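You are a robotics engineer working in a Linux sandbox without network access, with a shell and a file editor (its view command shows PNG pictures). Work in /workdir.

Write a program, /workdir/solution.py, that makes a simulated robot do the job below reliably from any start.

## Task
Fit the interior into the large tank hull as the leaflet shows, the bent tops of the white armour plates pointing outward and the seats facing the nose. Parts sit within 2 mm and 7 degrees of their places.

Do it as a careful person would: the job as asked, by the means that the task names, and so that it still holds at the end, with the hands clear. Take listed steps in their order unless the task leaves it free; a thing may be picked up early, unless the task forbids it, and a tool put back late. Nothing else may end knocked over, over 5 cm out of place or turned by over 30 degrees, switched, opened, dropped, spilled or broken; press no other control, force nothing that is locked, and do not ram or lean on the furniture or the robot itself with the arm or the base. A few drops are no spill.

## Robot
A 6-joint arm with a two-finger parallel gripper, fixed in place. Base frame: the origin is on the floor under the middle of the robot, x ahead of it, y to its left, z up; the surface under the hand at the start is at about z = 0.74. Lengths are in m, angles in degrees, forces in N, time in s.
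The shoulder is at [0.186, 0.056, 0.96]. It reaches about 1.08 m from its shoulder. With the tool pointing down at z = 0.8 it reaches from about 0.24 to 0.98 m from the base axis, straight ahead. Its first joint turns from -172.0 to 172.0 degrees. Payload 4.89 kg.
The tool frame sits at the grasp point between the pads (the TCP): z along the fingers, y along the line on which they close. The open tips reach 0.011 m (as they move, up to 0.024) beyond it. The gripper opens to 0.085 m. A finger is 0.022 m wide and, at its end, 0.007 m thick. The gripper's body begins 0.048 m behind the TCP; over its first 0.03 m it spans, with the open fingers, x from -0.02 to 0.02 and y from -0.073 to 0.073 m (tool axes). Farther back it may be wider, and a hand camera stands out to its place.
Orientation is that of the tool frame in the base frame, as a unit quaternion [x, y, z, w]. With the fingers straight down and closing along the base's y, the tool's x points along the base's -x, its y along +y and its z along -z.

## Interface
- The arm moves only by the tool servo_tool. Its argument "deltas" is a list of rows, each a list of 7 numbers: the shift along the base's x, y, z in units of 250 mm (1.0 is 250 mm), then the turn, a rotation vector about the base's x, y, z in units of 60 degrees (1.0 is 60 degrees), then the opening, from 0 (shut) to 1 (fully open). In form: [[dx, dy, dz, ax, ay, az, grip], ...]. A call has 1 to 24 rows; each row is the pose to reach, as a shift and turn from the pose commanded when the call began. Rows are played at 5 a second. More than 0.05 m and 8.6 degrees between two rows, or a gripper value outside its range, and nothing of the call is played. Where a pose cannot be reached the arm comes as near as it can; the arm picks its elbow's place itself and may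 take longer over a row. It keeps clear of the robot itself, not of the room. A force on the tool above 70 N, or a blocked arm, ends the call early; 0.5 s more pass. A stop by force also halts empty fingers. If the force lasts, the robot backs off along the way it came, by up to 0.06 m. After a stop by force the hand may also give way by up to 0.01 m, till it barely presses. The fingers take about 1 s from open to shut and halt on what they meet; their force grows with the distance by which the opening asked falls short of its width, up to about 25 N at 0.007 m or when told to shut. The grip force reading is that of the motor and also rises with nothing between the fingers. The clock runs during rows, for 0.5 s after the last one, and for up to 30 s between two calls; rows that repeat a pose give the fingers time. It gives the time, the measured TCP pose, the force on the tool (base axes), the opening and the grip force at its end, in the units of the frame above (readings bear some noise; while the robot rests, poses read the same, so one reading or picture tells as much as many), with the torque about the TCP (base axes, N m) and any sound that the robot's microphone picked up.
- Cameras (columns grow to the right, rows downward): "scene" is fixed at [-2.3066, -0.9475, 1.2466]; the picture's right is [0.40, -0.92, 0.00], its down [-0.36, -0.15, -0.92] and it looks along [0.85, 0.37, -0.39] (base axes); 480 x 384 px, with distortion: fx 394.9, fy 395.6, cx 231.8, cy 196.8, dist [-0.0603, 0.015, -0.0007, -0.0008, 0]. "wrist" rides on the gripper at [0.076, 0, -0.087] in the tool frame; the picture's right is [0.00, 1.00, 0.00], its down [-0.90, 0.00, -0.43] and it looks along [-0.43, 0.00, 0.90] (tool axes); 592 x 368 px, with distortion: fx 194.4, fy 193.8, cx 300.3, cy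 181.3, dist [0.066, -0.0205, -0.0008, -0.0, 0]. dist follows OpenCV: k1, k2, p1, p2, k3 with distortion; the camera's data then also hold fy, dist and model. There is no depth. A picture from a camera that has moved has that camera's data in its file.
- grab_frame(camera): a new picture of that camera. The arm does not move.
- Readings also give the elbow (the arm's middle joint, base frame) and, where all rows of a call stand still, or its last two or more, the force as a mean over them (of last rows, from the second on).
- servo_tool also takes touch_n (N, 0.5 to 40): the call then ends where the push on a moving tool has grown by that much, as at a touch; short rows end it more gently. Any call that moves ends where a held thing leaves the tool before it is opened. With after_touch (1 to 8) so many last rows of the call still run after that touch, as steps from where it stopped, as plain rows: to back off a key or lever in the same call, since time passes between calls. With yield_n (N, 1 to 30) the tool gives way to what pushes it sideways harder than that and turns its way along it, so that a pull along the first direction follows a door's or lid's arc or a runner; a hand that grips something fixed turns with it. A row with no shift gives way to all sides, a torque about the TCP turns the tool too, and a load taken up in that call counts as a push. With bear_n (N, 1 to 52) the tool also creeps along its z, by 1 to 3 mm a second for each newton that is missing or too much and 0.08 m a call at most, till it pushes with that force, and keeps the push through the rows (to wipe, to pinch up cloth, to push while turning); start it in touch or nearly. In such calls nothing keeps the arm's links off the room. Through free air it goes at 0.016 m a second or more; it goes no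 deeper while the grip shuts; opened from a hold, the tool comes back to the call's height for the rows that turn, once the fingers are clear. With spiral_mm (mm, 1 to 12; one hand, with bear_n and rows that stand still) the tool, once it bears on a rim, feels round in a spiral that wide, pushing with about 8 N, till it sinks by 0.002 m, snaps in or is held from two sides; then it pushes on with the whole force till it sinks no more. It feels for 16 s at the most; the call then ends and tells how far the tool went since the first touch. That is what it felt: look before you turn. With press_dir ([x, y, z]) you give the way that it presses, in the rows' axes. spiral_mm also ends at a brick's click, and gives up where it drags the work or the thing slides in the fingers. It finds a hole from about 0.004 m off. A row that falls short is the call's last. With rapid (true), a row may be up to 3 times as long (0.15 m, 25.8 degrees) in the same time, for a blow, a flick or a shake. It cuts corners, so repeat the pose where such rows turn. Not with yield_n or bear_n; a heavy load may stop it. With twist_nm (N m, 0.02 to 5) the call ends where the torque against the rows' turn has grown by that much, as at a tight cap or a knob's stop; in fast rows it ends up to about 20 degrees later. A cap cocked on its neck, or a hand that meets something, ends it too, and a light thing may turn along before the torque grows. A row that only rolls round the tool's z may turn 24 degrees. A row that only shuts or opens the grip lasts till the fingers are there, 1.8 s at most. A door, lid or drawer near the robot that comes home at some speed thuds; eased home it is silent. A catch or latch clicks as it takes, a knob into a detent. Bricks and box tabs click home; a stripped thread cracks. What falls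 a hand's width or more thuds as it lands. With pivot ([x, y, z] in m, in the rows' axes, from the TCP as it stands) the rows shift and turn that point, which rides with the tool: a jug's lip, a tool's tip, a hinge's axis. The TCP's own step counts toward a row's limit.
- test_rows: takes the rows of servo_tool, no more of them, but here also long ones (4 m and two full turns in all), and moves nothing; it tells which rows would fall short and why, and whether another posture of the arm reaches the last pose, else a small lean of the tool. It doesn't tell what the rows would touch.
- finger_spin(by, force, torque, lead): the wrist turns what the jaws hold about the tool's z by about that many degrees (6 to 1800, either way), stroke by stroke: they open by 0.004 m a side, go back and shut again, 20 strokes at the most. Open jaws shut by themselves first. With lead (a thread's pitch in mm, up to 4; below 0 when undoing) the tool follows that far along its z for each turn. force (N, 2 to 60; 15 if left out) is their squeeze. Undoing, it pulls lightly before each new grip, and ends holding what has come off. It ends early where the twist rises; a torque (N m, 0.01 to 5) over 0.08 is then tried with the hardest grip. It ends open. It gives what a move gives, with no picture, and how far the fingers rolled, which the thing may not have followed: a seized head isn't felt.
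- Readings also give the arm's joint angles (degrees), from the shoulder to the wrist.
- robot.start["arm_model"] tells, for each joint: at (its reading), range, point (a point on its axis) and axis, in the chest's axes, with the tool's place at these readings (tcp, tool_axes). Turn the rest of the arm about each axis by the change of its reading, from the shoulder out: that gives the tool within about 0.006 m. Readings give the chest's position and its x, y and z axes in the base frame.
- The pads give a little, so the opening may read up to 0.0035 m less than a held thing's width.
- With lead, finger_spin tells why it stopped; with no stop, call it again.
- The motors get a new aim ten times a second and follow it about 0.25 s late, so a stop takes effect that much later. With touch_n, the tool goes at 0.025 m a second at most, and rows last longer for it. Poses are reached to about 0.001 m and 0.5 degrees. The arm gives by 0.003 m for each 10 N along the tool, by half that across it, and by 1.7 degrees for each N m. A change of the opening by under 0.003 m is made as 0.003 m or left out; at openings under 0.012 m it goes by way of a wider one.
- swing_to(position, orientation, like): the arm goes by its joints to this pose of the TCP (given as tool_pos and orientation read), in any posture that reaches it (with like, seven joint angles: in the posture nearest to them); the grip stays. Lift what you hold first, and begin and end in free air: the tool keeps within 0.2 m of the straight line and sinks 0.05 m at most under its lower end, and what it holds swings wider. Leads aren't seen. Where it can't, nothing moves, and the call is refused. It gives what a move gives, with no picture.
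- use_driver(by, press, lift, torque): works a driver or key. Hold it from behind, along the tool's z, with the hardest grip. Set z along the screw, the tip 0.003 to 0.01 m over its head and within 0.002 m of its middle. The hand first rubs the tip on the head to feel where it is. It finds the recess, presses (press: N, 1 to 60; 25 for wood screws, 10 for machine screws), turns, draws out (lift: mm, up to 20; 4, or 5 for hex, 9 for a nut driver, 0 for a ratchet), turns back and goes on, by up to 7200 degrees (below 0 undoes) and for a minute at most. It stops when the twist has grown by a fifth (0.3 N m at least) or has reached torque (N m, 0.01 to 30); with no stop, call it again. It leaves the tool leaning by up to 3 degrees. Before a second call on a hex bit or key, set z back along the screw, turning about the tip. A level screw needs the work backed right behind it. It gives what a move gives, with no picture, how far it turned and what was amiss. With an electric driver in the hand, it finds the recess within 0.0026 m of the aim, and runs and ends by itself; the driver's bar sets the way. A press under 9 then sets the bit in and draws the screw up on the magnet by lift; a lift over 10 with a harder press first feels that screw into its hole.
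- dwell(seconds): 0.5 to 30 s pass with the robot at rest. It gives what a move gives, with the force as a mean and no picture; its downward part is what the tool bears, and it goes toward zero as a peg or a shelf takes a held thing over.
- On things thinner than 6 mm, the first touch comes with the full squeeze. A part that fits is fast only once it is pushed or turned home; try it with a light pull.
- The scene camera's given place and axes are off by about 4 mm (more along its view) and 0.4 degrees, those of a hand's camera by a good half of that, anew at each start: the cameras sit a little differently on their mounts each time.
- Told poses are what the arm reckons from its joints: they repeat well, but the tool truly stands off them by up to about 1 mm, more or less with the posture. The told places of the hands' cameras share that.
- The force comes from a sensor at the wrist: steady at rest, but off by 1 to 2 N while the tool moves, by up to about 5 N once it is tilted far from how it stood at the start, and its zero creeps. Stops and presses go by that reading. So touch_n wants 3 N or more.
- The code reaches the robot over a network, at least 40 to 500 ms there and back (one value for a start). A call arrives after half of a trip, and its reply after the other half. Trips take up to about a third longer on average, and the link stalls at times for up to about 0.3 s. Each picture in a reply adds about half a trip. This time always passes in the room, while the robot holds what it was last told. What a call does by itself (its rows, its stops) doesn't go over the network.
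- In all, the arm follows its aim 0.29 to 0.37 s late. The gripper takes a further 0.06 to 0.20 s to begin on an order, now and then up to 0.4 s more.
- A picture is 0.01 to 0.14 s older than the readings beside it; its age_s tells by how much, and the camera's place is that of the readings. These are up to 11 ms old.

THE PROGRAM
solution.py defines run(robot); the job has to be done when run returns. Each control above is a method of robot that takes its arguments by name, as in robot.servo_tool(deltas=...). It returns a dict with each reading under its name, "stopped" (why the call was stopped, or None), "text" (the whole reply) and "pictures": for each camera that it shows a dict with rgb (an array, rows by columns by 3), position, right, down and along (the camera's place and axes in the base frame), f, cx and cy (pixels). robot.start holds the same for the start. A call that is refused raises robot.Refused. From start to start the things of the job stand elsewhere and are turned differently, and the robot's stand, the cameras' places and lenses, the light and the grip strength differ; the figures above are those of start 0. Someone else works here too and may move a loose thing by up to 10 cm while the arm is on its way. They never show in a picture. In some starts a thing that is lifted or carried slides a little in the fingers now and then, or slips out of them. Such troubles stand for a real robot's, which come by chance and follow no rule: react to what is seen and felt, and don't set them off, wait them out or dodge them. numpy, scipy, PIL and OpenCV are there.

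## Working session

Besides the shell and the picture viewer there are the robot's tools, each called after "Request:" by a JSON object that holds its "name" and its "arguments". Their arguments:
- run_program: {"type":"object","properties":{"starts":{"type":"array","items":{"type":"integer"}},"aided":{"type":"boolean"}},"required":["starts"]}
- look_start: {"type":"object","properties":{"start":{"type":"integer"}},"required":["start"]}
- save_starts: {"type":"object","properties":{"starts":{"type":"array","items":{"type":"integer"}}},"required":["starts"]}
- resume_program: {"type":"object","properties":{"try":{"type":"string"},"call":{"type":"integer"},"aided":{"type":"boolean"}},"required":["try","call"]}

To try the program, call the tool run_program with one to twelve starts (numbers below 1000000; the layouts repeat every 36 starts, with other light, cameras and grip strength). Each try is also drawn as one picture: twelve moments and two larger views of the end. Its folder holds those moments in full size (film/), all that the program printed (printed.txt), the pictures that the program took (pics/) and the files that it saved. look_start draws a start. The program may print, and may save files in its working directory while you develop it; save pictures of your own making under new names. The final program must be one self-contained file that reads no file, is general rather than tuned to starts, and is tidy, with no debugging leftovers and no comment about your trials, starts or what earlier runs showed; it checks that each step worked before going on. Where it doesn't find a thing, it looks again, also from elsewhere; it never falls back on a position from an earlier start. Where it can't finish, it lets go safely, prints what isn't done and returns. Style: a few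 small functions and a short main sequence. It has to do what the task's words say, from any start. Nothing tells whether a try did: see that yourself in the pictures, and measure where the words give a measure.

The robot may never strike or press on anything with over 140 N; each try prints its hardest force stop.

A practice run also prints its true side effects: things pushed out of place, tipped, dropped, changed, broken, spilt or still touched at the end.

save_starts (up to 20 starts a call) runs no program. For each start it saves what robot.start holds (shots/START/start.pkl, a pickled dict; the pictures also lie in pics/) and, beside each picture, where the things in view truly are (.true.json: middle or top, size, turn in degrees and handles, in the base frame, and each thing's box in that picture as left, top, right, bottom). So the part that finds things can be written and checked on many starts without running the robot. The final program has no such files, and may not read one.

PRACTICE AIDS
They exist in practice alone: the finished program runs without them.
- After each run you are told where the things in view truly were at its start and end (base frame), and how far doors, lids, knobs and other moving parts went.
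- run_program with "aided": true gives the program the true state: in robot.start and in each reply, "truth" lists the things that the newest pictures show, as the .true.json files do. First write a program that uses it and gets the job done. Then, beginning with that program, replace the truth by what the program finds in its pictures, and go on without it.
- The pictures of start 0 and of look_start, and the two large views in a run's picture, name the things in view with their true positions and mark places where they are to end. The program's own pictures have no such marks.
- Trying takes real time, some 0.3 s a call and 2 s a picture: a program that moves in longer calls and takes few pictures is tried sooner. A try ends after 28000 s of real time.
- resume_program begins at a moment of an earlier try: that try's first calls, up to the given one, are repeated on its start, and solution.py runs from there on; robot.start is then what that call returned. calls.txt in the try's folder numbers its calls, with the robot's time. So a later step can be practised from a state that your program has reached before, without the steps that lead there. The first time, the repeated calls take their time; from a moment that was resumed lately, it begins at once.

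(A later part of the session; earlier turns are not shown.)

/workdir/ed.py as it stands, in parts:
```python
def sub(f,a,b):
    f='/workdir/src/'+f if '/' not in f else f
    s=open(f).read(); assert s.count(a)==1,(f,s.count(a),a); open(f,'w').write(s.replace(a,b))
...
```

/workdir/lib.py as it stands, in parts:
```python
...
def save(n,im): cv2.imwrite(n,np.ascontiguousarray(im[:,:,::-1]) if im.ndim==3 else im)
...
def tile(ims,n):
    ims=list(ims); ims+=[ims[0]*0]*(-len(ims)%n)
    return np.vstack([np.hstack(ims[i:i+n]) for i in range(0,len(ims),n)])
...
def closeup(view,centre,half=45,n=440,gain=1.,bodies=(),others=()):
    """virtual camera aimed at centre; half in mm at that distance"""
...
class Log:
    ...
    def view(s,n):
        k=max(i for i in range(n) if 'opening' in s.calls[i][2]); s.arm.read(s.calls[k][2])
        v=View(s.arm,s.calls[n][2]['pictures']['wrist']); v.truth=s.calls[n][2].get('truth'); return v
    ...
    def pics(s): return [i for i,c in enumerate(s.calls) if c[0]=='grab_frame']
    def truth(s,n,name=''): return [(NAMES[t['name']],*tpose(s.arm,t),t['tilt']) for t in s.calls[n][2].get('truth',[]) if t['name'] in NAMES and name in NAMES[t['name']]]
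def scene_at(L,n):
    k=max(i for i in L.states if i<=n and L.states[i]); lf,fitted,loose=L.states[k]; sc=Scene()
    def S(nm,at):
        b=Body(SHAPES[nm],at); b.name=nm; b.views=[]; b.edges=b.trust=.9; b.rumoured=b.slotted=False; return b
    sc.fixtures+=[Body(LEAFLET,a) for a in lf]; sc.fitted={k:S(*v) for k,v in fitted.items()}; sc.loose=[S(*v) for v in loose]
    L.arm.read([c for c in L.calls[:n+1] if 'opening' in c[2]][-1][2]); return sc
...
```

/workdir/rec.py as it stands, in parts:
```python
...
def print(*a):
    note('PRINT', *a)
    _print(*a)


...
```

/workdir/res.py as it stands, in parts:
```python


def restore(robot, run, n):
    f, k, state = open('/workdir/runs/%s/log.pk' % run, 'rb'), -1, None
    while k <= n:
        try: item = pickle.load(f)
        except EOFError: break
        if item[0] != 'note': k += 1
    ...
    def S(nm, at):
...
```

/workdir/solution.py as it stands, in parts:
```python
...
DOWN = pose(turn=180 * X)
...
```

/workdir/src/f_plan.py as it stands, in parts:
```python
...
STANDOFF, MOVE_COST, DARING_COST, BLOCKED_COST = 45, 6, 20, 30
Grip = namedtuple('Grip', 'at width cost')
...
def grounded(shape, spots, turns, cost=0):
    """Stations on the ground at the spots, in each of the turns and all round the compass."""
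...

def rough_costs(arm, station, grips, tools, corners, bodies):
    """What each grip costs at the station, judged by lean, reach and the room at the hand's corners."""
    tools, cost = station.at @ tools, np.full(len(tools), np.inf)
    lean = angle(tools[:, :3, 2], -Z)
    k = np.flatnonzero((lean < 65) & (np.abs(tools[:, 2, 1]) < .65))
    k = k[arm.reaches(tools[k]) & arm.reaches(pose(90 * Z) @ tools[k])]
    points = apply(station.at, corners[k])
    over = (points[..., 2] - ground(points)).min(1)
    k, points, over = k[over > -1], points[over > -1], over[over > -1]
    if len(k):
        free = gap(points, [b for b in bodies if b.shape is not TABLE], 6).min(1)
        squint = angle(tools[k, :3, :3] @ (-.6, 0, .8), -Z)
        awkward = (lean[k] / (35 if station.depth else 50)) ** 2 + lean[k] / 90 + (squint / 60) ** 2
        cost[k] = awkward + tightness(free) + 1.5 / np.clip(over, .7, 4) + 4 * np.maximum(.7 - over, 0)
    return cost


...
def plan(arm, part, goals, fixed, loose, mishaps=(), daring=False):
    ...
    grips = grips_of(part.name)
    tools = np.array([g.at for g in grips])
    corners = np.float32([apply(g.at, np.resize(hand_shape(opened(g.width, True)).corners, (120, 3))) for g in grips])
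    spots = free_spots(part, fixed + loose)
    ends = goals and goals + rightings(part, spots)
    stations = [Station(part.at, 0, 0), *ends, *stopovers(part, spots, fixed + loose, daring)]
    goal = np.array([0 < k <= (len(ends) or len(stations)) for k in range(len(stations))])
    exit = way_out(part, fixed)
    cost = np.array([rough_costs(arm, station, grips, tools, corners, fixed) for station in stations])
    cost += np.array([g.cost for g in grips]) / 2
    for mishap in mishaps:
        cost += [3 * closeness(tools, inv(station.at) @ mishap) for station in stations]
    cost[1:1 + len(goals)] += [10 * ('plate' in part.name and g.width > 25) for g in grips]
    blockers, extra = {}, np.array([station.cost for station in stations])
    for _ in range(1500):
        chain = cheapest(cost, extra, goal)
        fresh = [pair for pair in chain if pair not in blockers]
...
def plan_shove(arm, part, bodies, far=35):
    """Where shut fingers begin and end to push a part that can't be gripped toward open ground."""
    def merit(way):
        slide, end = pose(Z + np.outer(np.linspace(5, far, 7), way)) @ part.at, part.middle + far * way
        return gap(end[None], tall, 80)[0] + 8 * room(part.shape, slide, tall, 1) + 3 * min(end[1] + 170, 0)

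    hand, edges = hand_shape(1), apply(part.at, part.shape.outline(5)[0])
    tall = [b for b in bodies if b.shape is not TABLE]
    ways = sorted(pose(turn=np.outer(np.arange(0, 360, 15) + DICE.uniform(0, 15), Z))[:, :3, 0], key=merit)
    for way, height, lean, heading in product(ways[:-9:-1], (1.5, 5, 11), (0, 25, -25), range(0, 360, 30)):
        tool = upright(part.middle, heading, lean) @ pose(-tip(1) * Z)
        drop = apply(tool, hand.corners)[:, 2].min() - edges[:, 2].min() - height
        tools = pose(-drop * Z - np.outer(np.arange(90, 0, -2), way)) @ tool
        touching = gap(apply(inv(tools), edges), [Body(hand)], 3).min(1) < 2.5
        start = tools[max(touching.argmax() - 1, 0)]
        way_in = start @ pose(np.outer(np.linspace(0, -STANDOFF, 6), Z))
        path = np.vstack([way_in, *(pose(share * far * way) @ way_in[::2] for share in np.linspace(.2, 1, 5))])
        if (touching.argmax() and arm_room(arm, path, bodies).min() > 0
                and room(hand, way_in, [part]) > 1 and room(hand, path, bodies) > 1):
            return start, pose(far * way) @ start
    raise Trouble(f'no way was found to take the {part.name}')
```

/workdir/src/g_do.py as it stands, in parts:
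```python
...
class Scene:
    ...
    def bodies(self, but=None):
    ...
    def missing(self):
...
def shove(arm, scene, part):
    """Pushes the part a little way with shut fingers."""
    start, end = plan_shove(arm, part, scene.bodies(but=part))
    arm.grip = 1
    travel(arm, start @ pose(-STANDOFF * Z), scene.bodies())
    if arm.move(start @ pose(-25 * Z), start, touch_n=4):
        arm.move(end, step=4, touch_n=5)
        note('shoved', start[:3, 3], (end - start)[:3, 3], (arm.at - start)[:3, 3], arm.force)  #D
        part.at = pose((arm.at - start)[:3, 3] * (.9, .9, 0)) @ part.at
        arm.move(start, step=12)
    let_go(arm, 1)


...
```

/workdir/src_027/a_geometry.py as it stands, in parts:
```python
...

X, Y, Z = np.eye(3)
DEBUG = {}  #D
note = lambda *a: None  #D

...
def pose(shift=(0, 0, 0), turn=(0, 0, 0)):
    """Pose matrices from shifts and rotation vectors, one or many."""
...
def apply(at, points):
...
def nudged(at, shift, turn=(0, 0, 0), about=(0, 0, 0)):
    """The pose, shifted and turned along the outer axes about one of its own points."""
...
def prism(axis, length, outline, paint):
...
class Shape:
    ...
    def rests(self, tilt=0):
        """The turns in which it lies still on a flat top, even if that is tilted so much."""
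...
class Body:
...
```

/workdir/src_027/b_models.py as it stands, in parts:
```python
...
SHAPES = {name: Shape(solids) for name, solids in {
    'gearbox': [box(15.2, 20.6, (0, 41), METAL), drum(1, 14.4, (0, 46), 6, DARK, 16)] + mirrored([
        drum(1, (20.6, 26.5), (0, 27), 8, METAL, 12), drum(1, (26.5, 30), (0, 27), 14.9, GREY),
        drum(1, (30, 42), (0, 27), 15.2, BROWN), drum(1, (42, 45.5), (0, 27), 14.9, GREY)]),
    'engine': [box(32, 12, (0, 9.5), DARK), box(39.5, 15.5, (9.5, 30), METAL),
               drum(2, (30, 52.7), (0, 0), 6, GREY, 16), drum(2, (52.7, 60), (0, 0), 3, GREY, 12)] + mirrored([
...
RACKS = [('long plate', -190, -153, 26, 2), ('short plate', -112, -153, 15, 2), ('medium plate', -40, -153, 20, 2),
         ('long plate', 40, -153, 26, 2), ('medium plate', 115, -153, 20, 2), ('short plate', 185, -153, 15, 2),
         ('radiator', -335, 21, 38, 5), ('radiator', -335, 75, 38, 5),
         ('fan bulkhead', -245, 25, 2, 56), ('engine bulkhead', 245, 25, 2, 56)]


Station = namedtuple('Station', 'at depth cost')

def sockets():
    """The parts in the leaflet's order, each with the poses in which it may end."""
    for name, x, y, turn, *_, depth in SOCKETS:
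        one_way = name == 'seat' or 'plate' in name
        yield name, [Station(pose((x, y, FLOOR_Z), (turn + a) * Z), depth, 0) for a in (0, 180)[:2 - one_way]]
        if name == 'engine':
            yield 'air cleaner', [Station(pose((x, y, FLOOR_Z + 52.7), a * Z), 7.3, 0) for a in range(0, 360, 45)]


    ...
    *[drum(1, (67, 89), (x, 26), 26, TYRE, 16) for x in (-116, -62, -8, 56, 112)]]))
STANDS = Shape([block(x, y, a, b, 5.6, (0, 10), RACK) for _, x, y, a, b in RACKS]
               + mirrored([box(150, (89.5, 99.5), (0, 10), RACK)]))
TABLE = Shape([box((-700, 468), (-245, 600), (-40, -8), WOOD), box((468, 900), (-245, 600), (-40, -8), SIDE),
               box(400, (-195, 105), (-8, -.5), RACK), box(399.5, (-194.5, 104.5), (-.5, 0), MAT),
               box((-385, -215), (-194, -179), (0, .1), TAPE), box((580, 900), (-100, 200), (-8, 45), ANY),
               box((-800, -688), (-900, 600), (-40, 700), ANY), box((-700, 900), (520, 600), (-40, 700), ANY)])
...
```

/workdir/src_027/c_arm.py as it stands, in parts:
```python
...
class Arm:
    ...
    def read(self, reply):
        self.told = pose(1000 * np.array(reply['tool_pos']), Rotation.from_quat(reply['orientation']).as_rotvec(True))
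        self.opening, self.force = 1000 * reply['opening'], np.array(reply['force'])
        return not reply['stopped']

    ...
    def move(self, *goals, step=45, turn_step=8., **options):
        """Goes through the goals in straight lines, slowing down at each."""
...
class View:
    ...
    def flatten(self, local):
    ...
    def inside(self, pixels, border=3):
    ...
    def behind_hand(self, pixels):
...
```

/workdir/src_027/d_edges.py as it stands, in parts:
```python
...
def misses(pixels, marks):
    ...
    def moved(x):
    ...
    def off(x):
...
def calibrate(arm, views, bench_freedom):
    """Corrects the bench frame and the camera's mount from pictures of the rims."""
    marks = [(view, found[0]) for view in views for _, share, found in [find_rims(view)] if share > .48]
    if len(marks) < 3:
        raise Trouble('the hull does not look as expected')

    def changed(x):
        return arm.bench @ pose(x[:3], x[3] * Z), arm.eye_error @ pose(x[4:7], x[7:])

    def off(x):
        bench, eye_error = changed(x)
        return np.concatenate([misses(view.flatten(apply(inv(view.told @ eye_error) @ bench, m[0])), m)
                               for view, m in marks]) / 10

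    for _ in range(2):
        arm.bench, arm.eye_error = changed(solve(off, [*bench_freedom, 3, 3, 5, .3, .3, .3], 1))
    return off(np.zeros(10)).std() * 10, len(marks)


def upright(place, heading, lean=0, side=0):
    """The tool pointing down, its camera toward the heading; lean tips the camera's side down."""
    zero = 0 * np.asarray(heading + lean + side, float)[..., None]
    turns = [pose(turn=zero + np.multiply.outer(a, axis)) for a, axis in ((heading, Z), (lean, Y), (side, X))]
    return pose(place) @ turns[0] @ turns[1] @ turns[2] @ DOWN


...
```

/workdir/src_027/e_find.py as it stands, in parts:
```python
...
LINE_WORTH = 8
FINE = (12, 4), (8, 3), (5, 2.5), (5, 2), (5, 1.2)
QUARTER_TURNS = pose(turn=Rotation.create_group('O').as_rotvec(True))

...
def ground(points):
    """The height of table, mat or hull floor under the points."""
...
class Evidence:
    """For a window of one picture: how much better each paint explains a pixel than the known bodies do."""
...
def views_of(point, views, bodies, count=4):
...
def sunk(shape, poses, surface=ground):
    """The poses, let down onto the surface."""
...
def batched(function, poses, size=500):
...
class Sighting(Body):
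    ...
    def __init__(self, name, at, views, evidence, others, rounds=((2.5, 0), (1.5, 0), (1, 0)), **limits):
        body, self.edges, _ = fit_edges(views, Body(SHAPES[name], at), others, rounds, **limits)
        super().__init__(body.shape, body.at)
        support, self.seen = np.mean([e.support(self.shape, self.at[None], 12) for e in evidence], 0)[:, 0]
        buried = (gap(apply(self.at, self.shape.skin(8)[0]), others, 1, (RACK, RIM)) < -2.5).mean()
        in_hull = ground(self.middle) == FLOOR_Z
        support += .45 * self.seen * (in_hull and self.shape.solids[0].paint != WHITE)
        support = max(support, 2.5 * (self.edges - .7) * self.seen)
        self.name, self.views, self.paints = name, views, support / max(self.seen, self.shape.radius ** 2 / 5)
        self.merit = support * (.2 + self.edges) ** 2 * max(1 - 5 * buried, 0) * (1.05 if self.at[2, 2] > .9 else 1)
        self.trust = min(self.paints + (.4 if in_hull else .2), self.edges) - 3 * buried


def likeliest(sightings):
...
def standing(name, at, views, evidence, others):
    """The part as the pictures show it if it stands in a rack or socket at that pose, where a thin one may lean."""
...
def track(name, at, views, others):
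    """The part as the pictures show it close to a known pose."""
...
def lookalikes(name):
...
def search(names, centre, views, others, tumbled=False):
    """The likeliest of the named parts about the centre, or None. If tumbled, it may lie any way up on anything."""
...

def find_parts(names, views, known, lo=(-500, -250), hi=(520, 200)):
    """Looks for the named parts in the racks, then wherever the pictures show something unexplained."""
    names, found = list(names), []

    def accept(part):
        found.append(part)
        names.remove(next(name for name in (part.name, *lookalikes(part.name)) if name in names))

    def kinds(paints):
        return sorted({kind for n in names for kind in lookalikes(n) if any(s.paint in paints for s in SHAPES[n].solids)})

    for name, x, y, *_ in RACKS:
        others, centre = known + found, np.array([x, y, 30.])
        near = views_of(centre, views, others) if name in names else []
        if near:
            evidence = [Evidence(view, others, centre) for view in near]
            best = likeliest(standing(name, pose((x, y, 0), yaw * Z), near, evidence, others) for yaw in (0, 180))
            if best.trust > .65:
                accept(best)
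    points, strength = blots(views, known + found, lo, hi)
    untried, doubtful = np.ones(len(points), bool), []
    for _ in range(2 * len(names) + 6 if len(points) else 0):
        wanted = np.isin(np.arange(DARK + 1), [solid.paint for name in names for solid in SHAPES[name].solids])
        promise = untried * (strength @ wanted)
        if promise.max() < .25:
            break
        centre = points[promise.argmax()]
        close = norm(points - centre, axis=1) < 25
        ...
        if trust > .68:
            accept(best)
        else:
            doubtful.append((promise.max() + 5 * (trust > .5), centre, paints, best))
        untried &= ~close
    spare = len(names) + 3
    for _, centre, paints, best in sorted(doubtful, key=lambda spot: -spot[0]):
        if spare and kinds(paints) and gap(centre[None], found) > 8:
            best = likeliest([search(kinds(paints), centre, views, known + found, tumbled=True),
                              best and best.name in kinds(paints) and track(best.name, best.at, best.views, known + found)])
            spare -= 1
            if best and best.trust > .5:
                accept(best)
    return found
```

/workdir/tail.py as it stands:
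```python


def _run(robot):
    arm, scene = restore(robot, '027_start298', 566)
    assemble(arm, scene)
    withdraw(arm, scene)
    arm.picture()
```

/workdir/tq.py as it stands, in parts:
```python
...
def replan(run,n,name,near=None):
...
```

```bash
cd /workdir && cat > t1.py <<'E'
from lib import *
L=Log('028_start298'); ims=[]
for n in (2,4,12,14,22,24):
    v=L.view(n); ims.append(closeup(v,(-180,-108,3),70,330,1.3)); print(n,L.truth(n,'medium')[0])
save('v/a.png',tile(ims,3))
for n in (6,7,8,16,17,18): print(L.calls[n][2]['text'][:330].replace('\n',' | '))
E
python3 t1.py
```

```text
2 ('medium plate', array([-176.61, -109.95,    3.44]), 43.0, 78)
4 ('medium plate', array([-176.61, -109.95,    3.44]), 43.0, 78)
12 ('medium plate', array([-182.27, -107.13,    3.44]), 42.0, 78)
14 ('medium plate', array([-182.27, -107.13,    3.44]), 42.0, 78)
22 ('medium plate', array([-185.81, -105.01,    3.44]), 40.0, 78)
24 ('medium plate', array([-185.81, -105.01,    3.44]), 40.0, 78)
time_s: 1372.0 | tool_pos: [0.4521, -0.3356, 0.7755] | orientation: [0.385, 0.923, 0.0, -0.001] | force: [-0.1, 1.2, -0.2] | torque: [-0.19, 0.03, 0.02] | opening: 0.0 | grip_force: 22.2 | joint angles: [-55.6, 25.3, 0.0, 121.0, 146.2, 90.0, -10.3] | elbow: [0.1689, -0.1459, 1.3442] | joints allow a turn about the tool's z of: [180.0, -160.0] | che
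time_s: 1374.1 | tool_pos: [0.4671, -0.3278, 0.7769] | orientation: [0.381, 0.925, 0.001, 0.0] | force: [0.4, 1.0, -0.6] | torque: [-0.16, 0.09, 0.0] | opening: 0.0 | grip_force: 21.5 | joint angles: [-53.7, 25.8, 0.0, 119.9, 145.6, 89.9, -8.9] | elbow: [0.1749, -0.1449, 1.343] | joints allow a turn about the tool's z of: [180.0, -160.0] | chest po
time_s: 1375.5 | tool_pos: [0.4528, -0.337, 0.7745] | orientation: [0.381, 0.925, 0.001, 0.0] | force: [0.8, 0.7, -1.0] | torque: [-0.11, 0.16, 0.01] | opening: 0.0 | grip_force: 21.1 | joint angles: [-55.6, 25.6, 0.0, 120.8, 146.3, 90.0, -10.8] | elbow: [0.1691, -0.1481, 1.343] | joints allow a turn about the tool's z of: [180.0, -160.0] | chest p
time_s: 1420.7 | tool_pos: [0.4581, -0.3347, 0.7754] | orientation: [0.381, 0.925, 0.0, -0.002] | force: [0.0, 0.5, -0.8] | torque: [-0.09, 0.03, 0.01] | opening: 0.0 | grip_force: 21.8 | joint angles: [-54.9, 25.7, 0.0, 120.3, 145.8, 90.2, -10.1] | elbow: [0.172, -0.147, 1.343] | joints allow a turn about the tool's z of: [180.0, -160.0] | chest p
time_s: 1422.7 | tool_pos: [0.4719, -0.3282, 0.7766] | orientation: [0.384, 0.924, 0.002, 0.0] | force: [0.3, 1.1, 0.2] | torque: [-0.15, 0.03, 0.0] | opening: 0.0 | grip_force: 21.5 | joint angles: [-53.4, 26.1, 0.0, 119.3, 145.2, 89.8, -8.3] | elbow: [0.177, -0.146, 1.342] | joints allow a turn about the tool's z of: [180.0, -160.0] | chest posit
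time_s: 1424.2 | tool_pos: [0.4571, -0.3344, 0.7736] | orientation: [0.384, 0.924, 0.002, -0.001] | force: [0.5, 0.9, -1.0] | torque: [-0.12, 0.1, 0.0] | opening: 0.0 | grip_force: 21.5 | joint angles: [-55.1, 25.9, 0.0, 120.5, 146.2, 89.8, -10.0] | elbow: [0.1721, -0.1479, 1.3419] | joints allow a turn about the tool's z of: [180.0, -160.0] | ches
```

View /workdir/v/a.png

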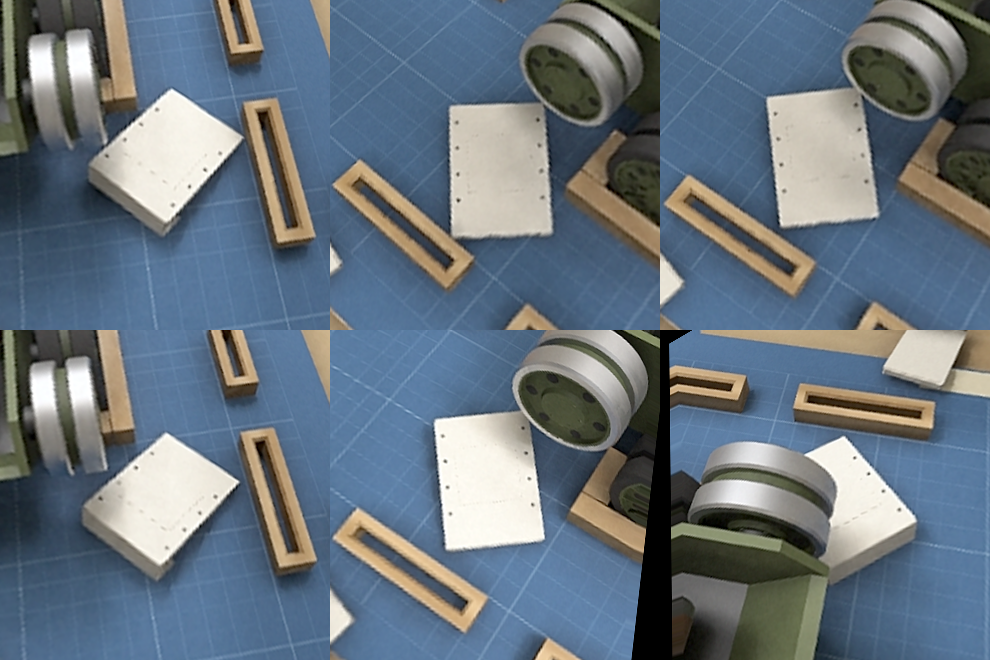

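```bash
cd /workdir && python3 - <<'E'
from ed import *
sub('f_plan.py','''    tall = [b for b in bodies if b.shape is not TABLE]
    ways''','''    tall, low = [b for b in bodies if b.shape is not TABLE], np.maximum(edges[:, 2], ground(edges)).min()
    ways''')
sub('f_plan.py','(1.5, 5, 11), (0, 25, -25)','(1.2, 5, 11), (0, 25, -25)')
sub('f_plan.py','''[:, 2].min() - edges[:, 2].min() - height''','''[:, 2].min() - low - height''')
sub('g_do.py','''    if arm.move(start @ pose(-25 * Z), start, touch_n=4):
''','''    arm.move(start @ pose(-25 * Z), start, touch_n=4)
    if norm((arm.at - start)[:3, 3]) < 2.5:
''')
E
python3 dev.py rec.py res.py tail.py
```

```text
(no output)
```

Request:
{"name": "resume_program", "arguments": {"try": "027_start298", "call": 566, "aided": true}}

```text
start 298: the program ran to its end; ended at 1706 s after 142 calls; force stops 0; side effects: none; picture: runs/029_start298/film.png
truly, at the start (base frame, m): model gearbox middle [0.5, -0.164, 0.772], turned -113.0 degrees; model engine middle [0.599, -0.125, 0.778], turned -106.0 degrees; round air cleaner middle [0.068, -0.599, 0.751], turned 119.0 degrees; fan bulkhead middle [0.636, -0.361, 0.775], turned -135.0 degrees; engine bulkhead middle [0.29, -0.707, 0.775], turned -135.0 degrees; model radiator middle [0.697, -0.294, 0.776], turned -135.0 degrees; floor locker middle [0.096, -0.77, 0.75], turned -109.0 degrees; crew seat middle [0.209, -0.701, 0.77], turned -135.0 degrees; long inner armour plate middle [0.467, -0.269, 0.776], turned 45.0 degrees; short inner armour plate middle [0.456, -0.219, 0.753], turned -150.0 degrees; model radiator middle [0.735, -0.332, 0.776], turned -135.0 degrees; floor locker middle [0.153, -0.64, 0.758], turned 137.0 degrees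; crew seat middle [0.32, -0.834, 0.753], turned -86.0 degrees; long inner armour plate middle [0.314, -0.441, 0.776], turned -135.0 degrees; medium inner armour plate middle [0.322, -0.474, 0.758], turned -134.0 degrees; short inner armour plate middle [0.177, -0.526, 0.754], turned 135.0 degrees
truly, at the end (base frame, m): model gearbox middle [0.547, -0.416, 0.802], turned 45.0 degrees; model engine middle [0.487, -0.476, 0.806], turned 45.0 degrees; fan bulkhead middle [0.525, -0.437, 0.803], turned -135.0 degrees; engine bulkhead middle [0.449, -0.514, 0.803], turned 45.0 degrees; model radiator middle [0.518, -0.507, 0.804], turned 45.0 degrees; floor locker middle [0.396, -0.566, 0.786], turned 45.0 degrees; crew seat middle [0.374, -0.618, 0.798], turned -135.0 degrees; long inner armour plate middle [0.388, -0.501, 0.804], turned 45.0 degrees; medium inner armour plate middle [0.35, -0.538, 0.804], turned 45.0 degrees; short inner armour plate middle [0.321, -0.57, 0.804], turned 45.0 degrees; model radiator middle [0.456, -0.444, 0.804], turned -135.0 degrees; floor locker middle [0.426, -0.536, 0.786], turned 45.0 degrees; crew seat middle [0.345, -0.588, 0.798], turned -135.0 degrees; long inner armour plate middle [0.462, -0.575, 0.804], turned -135.0 degrees; short inner armour plate middle [0.394, -0.643, 0.804], turned -135.0 degrees; large tank hull middle [0.446, -0.517, 0.783], turned -135.0 degrees
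no grip was found on the medium plate, so it was pushed
```

```bash
cd /workdir && python3 sh.py 029_start298 0 20 . 240; python3 ev.py 029
```

```text
4 check <<run_path>.Body object at 0x7f73fcafcb90> -> <mP [-176.6 -109.3 2.3] t78 p.88 e.90> <mP [-176.6 -109.3 2.3] t78 p.88 e.90>
7 shoved [-130.8 -123.4 25.5] [-33.5 10.3 0] [-33.4 9.9 -.1] [-.5 .8 -1.2]
10 PRINT no grip was found on the mP, so it was pushed
14 check <mP [-206.7 -100.4 2.3] t78 p.88 e.90> -> <mP [-206.2 -100.6 1.7] t78 p.57 e.29> <mP [-201.1 -104 2.5] t78 p.90 e.88>
14 plan <mP [-201.1 -104 2.5] t78 p.90 e.88> [-187,-128 d0 w40 L35 h118 c6.3] [-319,-170 d0 w40 L33 h135 c4.5] [-319,-170 d0 w40 L57 h-45 c3.6] [-190,-153 d10 w40 L23 h-90 c3.2] [-190,-153 d10 w13 L0 h180 c1.7] [83,-46 d8 w13 L0 h-0 c1.7] n
17 before <mP [-201.1 -104 2.5] t78 p.90 e.88> <mP [-201.1 -103.9 2.6] t78 p.92 e.88> <mP [-201.1 -103.7 2.7] t78 p.94 e1.00>
18 reached [0 -0 -.1] [.6 .1 1.9]
029_start298 
```

```bash
cd /workdir && python3 sh.py 027_start288 488 545 'check|plan|before|reached|lifted|hand|hover|PRINT|SEAT|pushed' 200; echo; python3 sh.py 027_start288 488 529 landed 100 | head -4; echo; python3 sh.py 027_start301 268 325 'check|plan|before|reached|lifted|hand|hover|PRINT|SEAT|pushed' 200;  python3 sh.py 027_start301 268 309 landed 100 | head -5
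```

```text
488 in hand <mP [83.2 -50.1 126] t0 p.38 e.77> <mP [83.2 -50.2 126.2] t0 p.38 e.67> [.1 .1 -.2] -.21 12.70 False
489 hover [-0 .4 -0]
492 pushed [-.4 -.2 6.9] [1 -.2 1.2]
495 pushed [.9 .1 7.5] [1.5 -.5 .6]
498 pushed [-1.1 -.3 6.5] [.5 -.7 -.5]
501 pushed [.3 .6 7.4] [.6 -.6 .7]
504 pushed [-.3 -.8 6.5] [1.2 -.3 -.2]
529 PRINT the mP did not go into its place
533 check <mP [-189.8 -144.3 32.2] t7 p.51 e.90S> -> <mP [-190.1 -145.5 27] t7 p.34 e.47S> <mP [-186.1 -145.9 27] t8 p.49 e.90>
533 plan <mP [-186.1 -145.9 27] t8 p.49 e.90> [-186,-153 d0 w13 L14 h179 c2.0] [83,-46 d8 w13 L11 h-0 c2.4] n2 [0 0 2] None
536 before <mP [-186.1 -145.9 27] t8 p.49 e.90> <mP [-186 -145.6 26.9] t7 p.55 e.92> <mP [-186 -145.6 26.9] t7 p.77 e.97>
537 reached [-.6 .5 .4] [.3 -.8 .5]
540 lifted True 12.80 12.70 [.4 -.7 -.9]
543 in hand <mP [82.8 -50.3 126.2] t0 p.38 e.85> <mP [83 -50.3 126] t0 p.40 e.86> [.4 0 .4] -.29 12.70 False
544 hover [-.5 .2 -.3]

491 landed [0 0] [-.1 -.3 7.2] [.4 -.8 .3]
494 landed [1.1 0] [.9 -.2 8.2] [1.2 -.5 0]
497 landed [-1.1 -0] [-1.2 -.1 7] [.2 -.1 .3]
500 landed [0 1.1] [.2 1.1 8.2] [.9 -.8 -.1]

269 before <eB [244.9 24.9 27] t0 p.64 e.95S> <eB [245 24.9 27] t0 p.66 e.95S> <eB [245.1 24.9 27] t0 p.51 e1.00>
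270 reached [.1 .1 -.2] [-.2 -.6 0]
273 lifted True 4 4.00 [-.9 -.2 -.2]
275 in hand <eB [-5.2 .1 125] t0 p.27 e.80> <eB [-5.3 1.1 125.3] t2 p.29 e.77> [1.2 .1 -.1] 1.79 4.00 False
276 hover [-.1 .3 .6]
309 PRINT the eB did not go into its place
313 check <eB [245.4 25.1 44.4] t0 p.64 e.95S> -> <eB [245.4 26.4 45.3] t1 p.29 e.39> <eB [245.2 27.4 32.2] t5 p.66 e.96>
313 plan <eB [245.2 27.4 32.2] t5 p.66 e.96> [245,29 d0 w4 L5 h90 c2.2] [-6,0 d8 w4 L0 h90 c2.5] n4 [0 0 2] None
315 before <eB [245.2 27.4 32.2] t5 p.66 e.96> <eB [245.2 27.4 32.2] t5 p.67 e.96> <eB [245 27.4 32.2] t5 p.52 e.95>
316 reached [-.5 .2 -.3] [-.8 .3 .5]
319 lifted True 4 4.00 [.1 .1 -.3]
321 in hand <eB [-5.6 -.9 124.7] t0 p.31 e.78> <eB [-5.6 .2 125.7] t1 p.30 e.80> [1.2 .1 -1] .96 4.00 False
322 hover [-.2 1 -.1]
278 landed [0 0] [-.1 -.1 12.3] [-.4 .7 -.3]
280 landed [1.1 0] [.7 -.1 12.1] [-.3 1.2 .7]
282 landed [-1.1 -0] [-.3 -.1 12.7] [-1 .3 -.4]
284 landed [0 1.1] [-.4 1.3 12.8] [-.5 -.1 1]
286 landed [-0 -1.1] [0 -.9 11.2] [-.4 -.2 -.2]
```

```bash
cd /workdir && python3 sh.py 027_start288 455 489 . 250; cat > t1.py <<'E'
from lib import *
L=Log('027_start288')
for n in L.pics():
    if 455<n<545: print(n,[t[1:] for t in L.truth(n,'medium') if t[1][1]<0])
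L=Log('027_start301')
for n in L.pics():
    if 262<n<325: print(n,[t[1:] for t in L.truth(n,'engine bulk')])
E
python3 t1.py
```

```text
460 check <mP [-450 -100 -5] t79 p.76 e.75> -> <mP [-449.8 -100 -5.3] t78 p.82 e.80> <mP [-449.8 -100 -5.3] t78 p.82 e.81>
460 plan <mP [-449.8 -100 -5.3] t78 p.82 e.81> [-449,-71 d0 w40 L56 h90 c3.6] [-190,-153 d10 w40 L23 h-90 c3.2] [-190,-153 d10 w13 L0 h180 c1.7] [83,-46 d8 w13 L0 h-0 c1.7] n4 [0 0 2] None
463 before <mP [-449.8 -100 -5.3] t78 p.82 e.81> <mP [-449.8 -100 -5.2] t78 p.81 e.80> <mP [-449.7 -99.9 -5.2] t78 p.81 e.90>
464 reached [-.6 .4 -.5] [.9 -2.1 0]
467 lifted True 40 40.10 [1.2 -2.6 -.9]
470 in hand <mP [-189.9 -148.8 98.2] t0 p.31 e.62> <mP [-189.9 -149.2 97.3] t0 p.59 e.94> [.8 0 .6] -.21 40.10 True
471 hover [0 .4 -.4]
473 landed [0 0] [-.1 .9 .2] [1.4 -1.8 .5]
479 check <mP [-190 -148.6 28] t0 p.82 e.81> -> <mP [-189.9 -145.6 27.2] t7 p.51 e.90S> <mP [-189.9 -145.6 27.2] t7 p.51 e.90S>
479 plan <mP [-189.9 -145.6 27.2] t7 p.51 e.90S> [-189,-153 d0 w13 L13 h1 c1.7] [83,-46 d8 w13 L11 h-180 c1.7] n2 [0 0 2] None
481 before <mP [-189.9 -145.6 27.2] t7 p.51 e.90S> <mP [-189.8 -145.7 27.3] t7 p.54 e.92S> <mP [-189.8 -145.7 27.3] t7 p.84 e.98>
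482 reached [-.1 .8 0] [1 -.2 .4]
485 lifted True 12.80 12.70 [1.2 .1 -.7]
488 in hand <mP [83.2 -50.1 126] t0 p.38 e.77> <mP [83.2 -50.2 126.2] t0 p.38 e.67> [.1 .1 -.2] -.21 12.70 False
489 hover [-0 .4 -0]
458 [(array([-449.29, -100.47,   -4.26]), -180.0, 78)]
460 [(array([-449.29, -100.47,   -4.26]), -180.0, 78)]
463 [(array([-449.29, -100.47,   -4.26]), -180.0, 78)]
470 [(array([-189.82, -149.43,   97.74]), 0.0, 0)]
477 [(array([-189.81, -146.6 ,   27.74]), 0.0, 7)]
479 [(array([-189.81, -146.6 ,   27.74]), 0.0, 7)]
481 [(array([-189.81, -146.6 ,   27.74]), 0.0, 7)]
488 [(array([ 83.19, -50.61, 126.74]), -180.0, 0)]
531 [(array([-186.28, -145.9 ,   27.74]), 0.0, 7)]
533 [(array([-186.28, -145.9 ,   27.74]), 0.0, 7)]
536 [(array([-186.28, -145.9 ,   27.74]), 0.0, 7)]
543 [(array([ 82.48, -51.32, 126.74]), -180.0, 1)]
263 [(array([244.42,  25.39,  28.49]), 0.0, 0)]
265 [(array([244.42,  25.39,  28.49]), 0.0, 0)]
267 [(array([244.42,  25.39,  28.49]), 0.0, 0)]
269 [(array([244.42,  25.39,  28.49]), 0.0, 0)]
275 [(array([ -5.9 ,   1.35, 121.49]), 0.0, 2)]
311 [(array([244.42,  28.22,  33.49]), 0.0, 5)]
313 [(array([244.42,  28.22,  33.49]), 0.0, 5)]
315 [(array([244.42,  28.22,  33.49]), 0.0, 5)]
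321 [(array([ -5.9 ,  -0.06, 125.49]), 0.0, 1)]
```

```bash
cd /workdir && grep -l Traceback runs/02[3-9]*/notes.txt; python3 - <<'E'
from ed import *
sub('d_edges.py','''    return off(np.zeros(10)).std() * 10, len(marks)
''','')
sub('c_arm.py','''        self.opening, self.force = 1000 * reply['opening'], np.array(reply['force'])
''','''        self.opening = 1000 * reply['opening']
        self.force = np.array(reply['force'])  #D
''')
s=open('src/e_find.py').read().replace('self.seen','seen'); open('src/e_find.py','w').write(s)
sub('d_edges.py','''def upright(place, heading, lean=0, side=0):
    """The tool pointing down, its camera toward the heading; lean tips the camera's side down."""
    zero = 0 * np.asarray(heading + lean + side, float)[..., None]
    turns = [pose(turn=zero + np.multiply.outer(a, axis)) for a, axis in ((heading, Z), (lean, Y), (side, X))]
    return pose(place) @ turns[0] @ turns[1] @ turns[2] @ DOWN
''','''def upright(place, heading, lean=0):
    """The tool pointing down, its camera toward the heading; lean tips the camera's side down."""
    return pose(place, np.multiply.outer(heading, Z)) @ pose(turn=np.multiply.outer(lean, Y)) @ DOWN
''')
E
grep -n "upright(" src/*.py | grep -v "def "; grep -n "\.seen" src/*.py *.py | head
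cat > final.py <<'E'
import glob,ast,re,collections
s=''.join(open(f).read() for f in sorted(glob.glob('/workdir/src/[a-y]_*.py')))
s=''.join(l for l in s.splitlines(True) if not l.rstrip().endswith('#D'))
open('/workdir/solution.py','w').write(s)
t=ast.parse(s); words=collections.Counter(re.findall(r'[A-Za-z_]\w*',s))
names={n.name for n in ast.walk(t) if isinstance(n,(ast.FunctionDef,ast.ClassDef))}|{n.id for n in ast.walk(t) if isinstance(n,ast.Name)}|{n.attr for n in ast.walk(t) if isinstance(n,ast.Attribute) and isinstance(n.ctx,ast.Store)}|{a.arg for a in ast.walk(t) if isinstance(a,ast.arg)}
print('once:',sorted(n for n in names if words[n]<2 and n not in dir(__builtins__)), 'debug:',words['note'],words['DEBUG'],words['truth'],words['open'],'lines',s.count('\n'),'widest',max(map(len,s.splitlines())))
for f in ast.walk(t):
    if isinstance(f,ast.FunctionDef):
        st={n.id for n in ast.walk(f) if isinstance(n,ast.Name) and isinstance(n.ctx,ast.Store)}|{a.arg for a in f.args.args}; ld={n.id for n in ast.walk(f) if isinstance(n,ast.Name) and isinstance(n.ctx,ast.Load)}
        if st-ld-{'_','self'}: print(f.name,st-ld-{'_'})
        if f.end_lineno-f.lineno>30: print('long',f.name,f.end_lineno-f.lineno)
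E
python3 final.py; python3 -m pyflakes solution.py 2>&1 | head -5; grep -n "open" solution.py | grep -v -E "opening|opened" 
```

```text
src/d_edges.py:157:    arm.move(pose(SHOULDER * X, end * Z) @ upright((distance, 0, height), 180), **options)
src/d_edges.py:180:        tools = upright(place, heading + np.array([0, 15, -15, 30, -30, 45, -45]), lean)
src/f_plan.py:231:        tool = upright(part.middle, heading, lean) @ pose(-tip(1) * Z)
src/g_do.py:5:HOME = upright((0, -120, 200), -90)
src/g_do.py:42:        tools = upright((0, 0, 0), heading + turn, lean + tilt)
src/g_do.py:56:    tools = upright(target.middle, heading, lean)[:, None] @ MOUNT @ pose(-sights) @ inv(MOUNT)
src/g_do.py:57:    tools[..., :3, 3] -= (upright((0, 0, 0), heading, lean) @ MOUNT)[:, None, :3, 3]
solution.py:890:        support, self.seen = np.mean([e.support(self.shape, self.at[None], 12) for e in evidence], 0)[:, 0]
solution.py:893:        support += .45 * self.seen * (in_hull and self.shape.solids[0].paint != WHITE)
solution.py:894:        support = max(support, 2.5 * (self.edges - .7) * self.seen)
solution.py:895:        self.name, self.views, self.paints = name, views, support / max(self.seen, self.shape.radius ** 2 / 5)
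once: ['run'] debug: 0 0 0 3 lines 1659 widest 130
long find_parts 47
rough_costs {'grips'}
long plan 31
python3.13: No module named pyflakes
1110:    """The shifts on the way from where a part lies into the open: a little up, sideways, and on up."""
1256:    """Where shut fingers begin and end to push a part that can't be gripped toward open ground."""
1468:    """Brings the open fingers round the part. Gives it as a body in the tool frame."""
```

```bash
cd /workdir && python3 - <<'E'
from ed import *
sub('f_plan.py','def rough_costs(arm, station, grips, tools, corners, bodies):','def rough_costs(arm, station, tools, corners, bodies):')
sub('f_plan.py','rough_costs(arm, station, grips, tools, corners, fixed)','rough_costs(arm, station, tools, corners, fixed)')
sub('e_find.py','''    for name, x, y, *_ in RACKS:
        others, centre = known + found, np.array([x, y, 30.])
        near = views_of(centre, views, others) if name in names else []
        if near:
            evidence = [Evidence(view, others, centre) for view in near]
            best = likeliest(standing(name, pose((x, y, 0), yaw * Z), near, evidence, others) for yaw in (0, 180))
            if best.trust > .65:
                accept(best)
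''','''    for name, x, y, *_ in RACKS:
        best = name in names and racked(name, x, y, views, known + found)
        if best and best.trust > .65:
            accept(best)
''')
sub('e_find.py','''def find_parts(names''','''def racked(name, x, y, views, others):
    """The part as it would stand in the rack at that place, or None if no picture shows the place."""
    centre = np.array([x, y, 30.])
    views = views_of(centre, views, others)
    evidence = [Evidence(view, others, centre) for view in views]
    return likeliest(standing(name, pose((x, y, 0), yaw * Z), views, evidence, others) for yaw in (0, 180) if views)


def find_parts(names''')
E
python3 final.py; awk 'length>120{print FILENAME": "FNR": "$0}' src/*.py | grep -v '#D$'
```

```text
once: ['run'] debug: 0 0 0 3 lines 1663 widest 130
long find_parts 43
long plan 31
src/b_models.py: 128:         prism(0, 19.5, [(y + 1, z - 42), (y + 10, z - 39), (y + 31, z - 52), (67, -70), (67, -95), (6, -80)], HAND)]) + [
src/d_edges.py: 64:         return Body(body.shape, nudged(body.at, axes @ x[:3], axes @ x[3:], body.shape.middle if about is None else about))
src/d_edges.py: 68:         return np.concatenate([misses(view.flatten(apply(eye @ at, m[0])), m) for view, eye, m in zip(views, eyes, marks)])
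src/d_edges.py: 75:     return moved(change), (np.abs(off(change)) < .6).sum() / max(sum(len(m[0]) for m in marks), least * len(views)), marks
src/d_edges.py: 92:     detail = np.clip(light - cv2.GaussianBlur(light, (0, 0), 2), -.2, .2) * (view.inside(pixels) & ~view.behind_hand(pixels))
src/e_find.py: 75:         column, row = (np.clip(local[k] * scale + self.size[k] / 2, 0, self.size[k] - 1).astype(np.int32) for k in (0, 1))
src/e_find.py: 250:         poses = batched(lambda some: sunk(shape, some, surface if tumbled else ground), poses @ turns @ pose(-shape.middle))
src/e_find.py: 252:         poses = climb(shape, poses, evidence, surface, [(k * effort, 16, size) for k, size in ((60, 7), (40, 5), (30, 4))])
src/e_find.py: 305:         return sorted({kind for n in names for kind in lookalikes(n) if any(s.paint in paints for s in SHAPES[n].solids)})
src/e_find.py: 335:                               best and best.name in kinds(paints) and track(best.name, best.at, best.views, known + found)])
src/f_plan.py: 50:         grips += [Grip(tool @ roll, width, c) for roll in pose(turn=[0 * Z, 180 * Z]) for tool, c in zip(tools[bare], cost[bare])]
src/f_plan.py: 86:     exits = [pose(turn=a * Z)[:3, :3] @ (far, 0, up) for far, up, a in product((5, 12, 22, 40), (2, 13), range(0, 360, 45))]
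src/f_plan.py: 107:     poses = [pose(spot, yaw * Z) @ turn @ pose(-shape.middle) for spot, turn, yaw in product(spots, turns, range(0, 360, 45))]
src/f_plan.py: 116:     return racks + grounded(shape, spots, shape.rests(12)) + grounded(shape, spots * daring, shape.rests(), 2 * DARING_COST)
```

```bash
cd /workdir && python3 - <<'E'
from ed import *
sub('b_models.py','''        prism(0, 19.5, [(y + 1, z - 42), (y + 10, z - 39), (y + 31, z - 52), (67, -70), (67, -95), (6, -80)], HAND)]) + [
''','''        prism(0, 19.5, [(y + 1, z - 42), (y + 10, z - 39), (y + 31, z - 52), (67, -70), (67, -95), (6, -80)], HAND)
    ]) + [
''')
sub('d_edges.py','''        return Body(body.shape, nudged(body.at, axes @ x[:3], axes @ x[3:], body.shape.middle if about is None else about))
''','''        pivot = body.shape.middle if about is None else about
        return Body(body.shape, nudged(body.at, axes @ x[:3], axes @ x[3:], pivot))
''')
sub('d_edges.py','''misses(view.flatten(apply(eye @ at, m[0])), m) for view, eye, m in zip(views, eyes, marks)])''','''misses(v.flatten(apply(eye @ at, m[0])), m) for v, eye, m in zip(views, eyes, marks)])''')
sub('d_edges.py','''    return moved(change), (np.abs(off(change)) < .6).sum() / max(sum(len(m[0]) for m in marks), least * len(views)), marks
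''','''    expected = max(sum(len(m[0]) for m in marks), least * len(views))
    return moved(change), (np.abs(off(change)) < .6).sum() / expected, marks
''')
sub('d_edges.py','''    detail = np.clip(light - cv2.GaussianBlur(light, (0, 0), 2), -.2, .2) * (view.inside(pixels) & ~view.behind_hand(pixels))
''','''    shown = view.inside(pixels) & ~view.behind_hand(pixels)
    detail = np.clip(light - cv2.GaussianBlur(light, (0, 0), 2), -.2, .2) * shown
''')
sub('e_find.py','''(np.clip(local[k] * scale + self.size[k] / 2, 0, self.size[k] - 1).astype(np.int32) for k in (0, 1))''','''(np.int32(np.clip(local[k] * scale + self.size[k] / 2, 0, self.size[k] - 1)) for k in (0, 1))''')
sub('e_find.py','''        poses = batched(lambda some: sunk(shape, some, surface if tumbled else ground), poses @ turns @ pose(-shape.middle))
''','''        poses = poses @ turns @ pose(-shape.middle)
        poses = batched(lambda some: sunk(shape, some, surface if tumbled else ground), poses)
''')
sub('e_find.py','''surface, [(k * effort, 16, size) for k, size in ((60, 7), (40, 5), (30, 4))])''','''surface, [(k * effort, 16, size) for k, size in COARSE])''')
sub('e_find.py','''FINE = (12, 4), (8, 3), (5, 2.5), (5, 2), (5, 1.2)
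''','''
# Rounds of the search for a pose: how many are kept, and how hard they are shaken.
COARSE, FINE = ((60, 7), (40, 5), (30, 4)), ((12, 4), (8, 3), (5, 2.5), (5, 2), (5, 1.2))
''')
sub('e_find.py','''sorted({kind for n in names for kind in lookalikes(n) if any(s.paint in paints for s in SHAPES[n].solids)})''','''sorted({k for n in names for k in lookalikes(n) if any(s.paint in paints for s in SHAPES[n].solids)})''')
sub('e_find.py','''            best = likeliest([search(kinds(paints), centre, views, known + found, tumbled=True),
                              best and best.name in kinds(paints) and track(best.name, best.at, best.views, known + found)])
''','''            before = best and best.name in kinds(paints) and track(best.name, best.at, best.views, known + found)
            best = likeliest([search(kinds(paints), centre, views, known + found, tumbled=True), before])
''')
sub('f_plan.py','''        grips += [Grip(tool @ roll, width, c) for roll in pose(turn=[0 * Z, 180 * Z]) for tool, c in zip(tools[bare], cost[bare])]
''','''        grips += [Grip(tool @ roll, width, c) for roll in pose(turn=[0 * Z, 180 * Z])
                  for tool, c in zip(tools[bare], cost[bare])]
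''')
sub('f_plan.py','''(far, 0, up) for far, up, a in product((5, 12, 22, 40), (2, 13), range(0, 360, 45))]''','''(far, 0, up) for far, up, a in product((5, 12, 22, 40), (2, 13), COMPASS)]''')
sub('f_plan.py','''    poses = [pose(spot, yaw * Z) @ turn @ pose(-shape.middle) for spot, turn, yaw in product(spots, turns, range(0, 360, 45))]''','''    poses = [pose(spot, yaw * Z) @ turn @ pose(-shape.middle) for spot, turn, yaw in product(spots, turns, COMPASS)]''')
sub('f_plan.py','''    return racks + grounded(shape, spots, shape.rests(12)) + grounded(shape, spots * daring, shape.rests(), 2 * DARING_COST)
''','''    narrow = grounded(shape, spots, shape.rests(), 2 * DARING_COST) if daring else []
    return racks + grounded(shape, spots, shape.rests(12)) + narrow
''')
sub('b_models.py','''a * Z), 7.3, 0) for a in range(0, 360, 45)]''','''a * Z), 7.3, 0) for a in COMPASS]''')
sub('a_geometry.py','''X, Y, Z = np.eye(3)
''','''X, Y, Z = np.eye(3)
COMPASS = range(0, 360, 45)
''')
sub('b_models.py','''for _, x, y, a, b in RACKS]
''','''for _, x, y, a, b in RACKS]
''')
sub('b_models.py','''             ('engine bulkhead', 245, 25, 2, 56)]


Station''','''x''') if 0 else None
E
python3 final.py; python3 - <<'E'
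import sys; sys.path.insert(0,'/workdir')
from tq import *
replan('027_start298',548,'medium plate')
L=Log('027_start298'); sc=scene_at(L,40); sc.loose=[]
vs=[L.view(n) for n in L.pics() if 14<n<=40][-12:]
t=time.time(); f=find_parts(sc.missing(),vs,sc.bodies()); print(len(f),time.time()-t,[(p.name,round(p.trust,2)) for p in f])
E
```

```text
once: ['run'] debug: 0 0 0 3 lines 1673 widest 120
long search 31
long find_parts 43
long plan 31
027_start298 548 10s [-138,-134 d0 t78 w40 L36 h134 c16.0] [-319,-170 d0 t79 w40 L33 h135 c4.4] [-319,-170 d0 t79 w40 L57 h-45 c3.6] [-190,-153 d10 t0 w40 L23 h-90 c3.2] [-190,-153 d10 t0 w13 L0 h180 c1.7] [83,-46 d8 t0 w13 L0 h-0 c1.7] n39 [-40.   0.   2.] None
17 38.97386717796326 [('long plate', np.float64(0.91)), ('long plate', np.float64(0.91)), ('radiator', np.float64(0.93)), ('radiator', np.float64(0.89)), ('fan bulkhead', np.float64(0.97)), ('engine bulkhead', np.float64(0.84)), ('locker', np.float64(0.89)), ('engine', np.float64(0.9)), ('medium plate', np.float64(0.9)), ('air cleaner', np.float64(0.95)), ('locker', np.float64(0.86)), ('short plate', np.float64(0.92)), ('gearbox', np.float64(0.75)), ('medium plate', np.float64(0.83)), ('seat', np.float64(0.84)), ('seat', np.float64(0.79)), ('short plate', np.float64(0.86))]
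```

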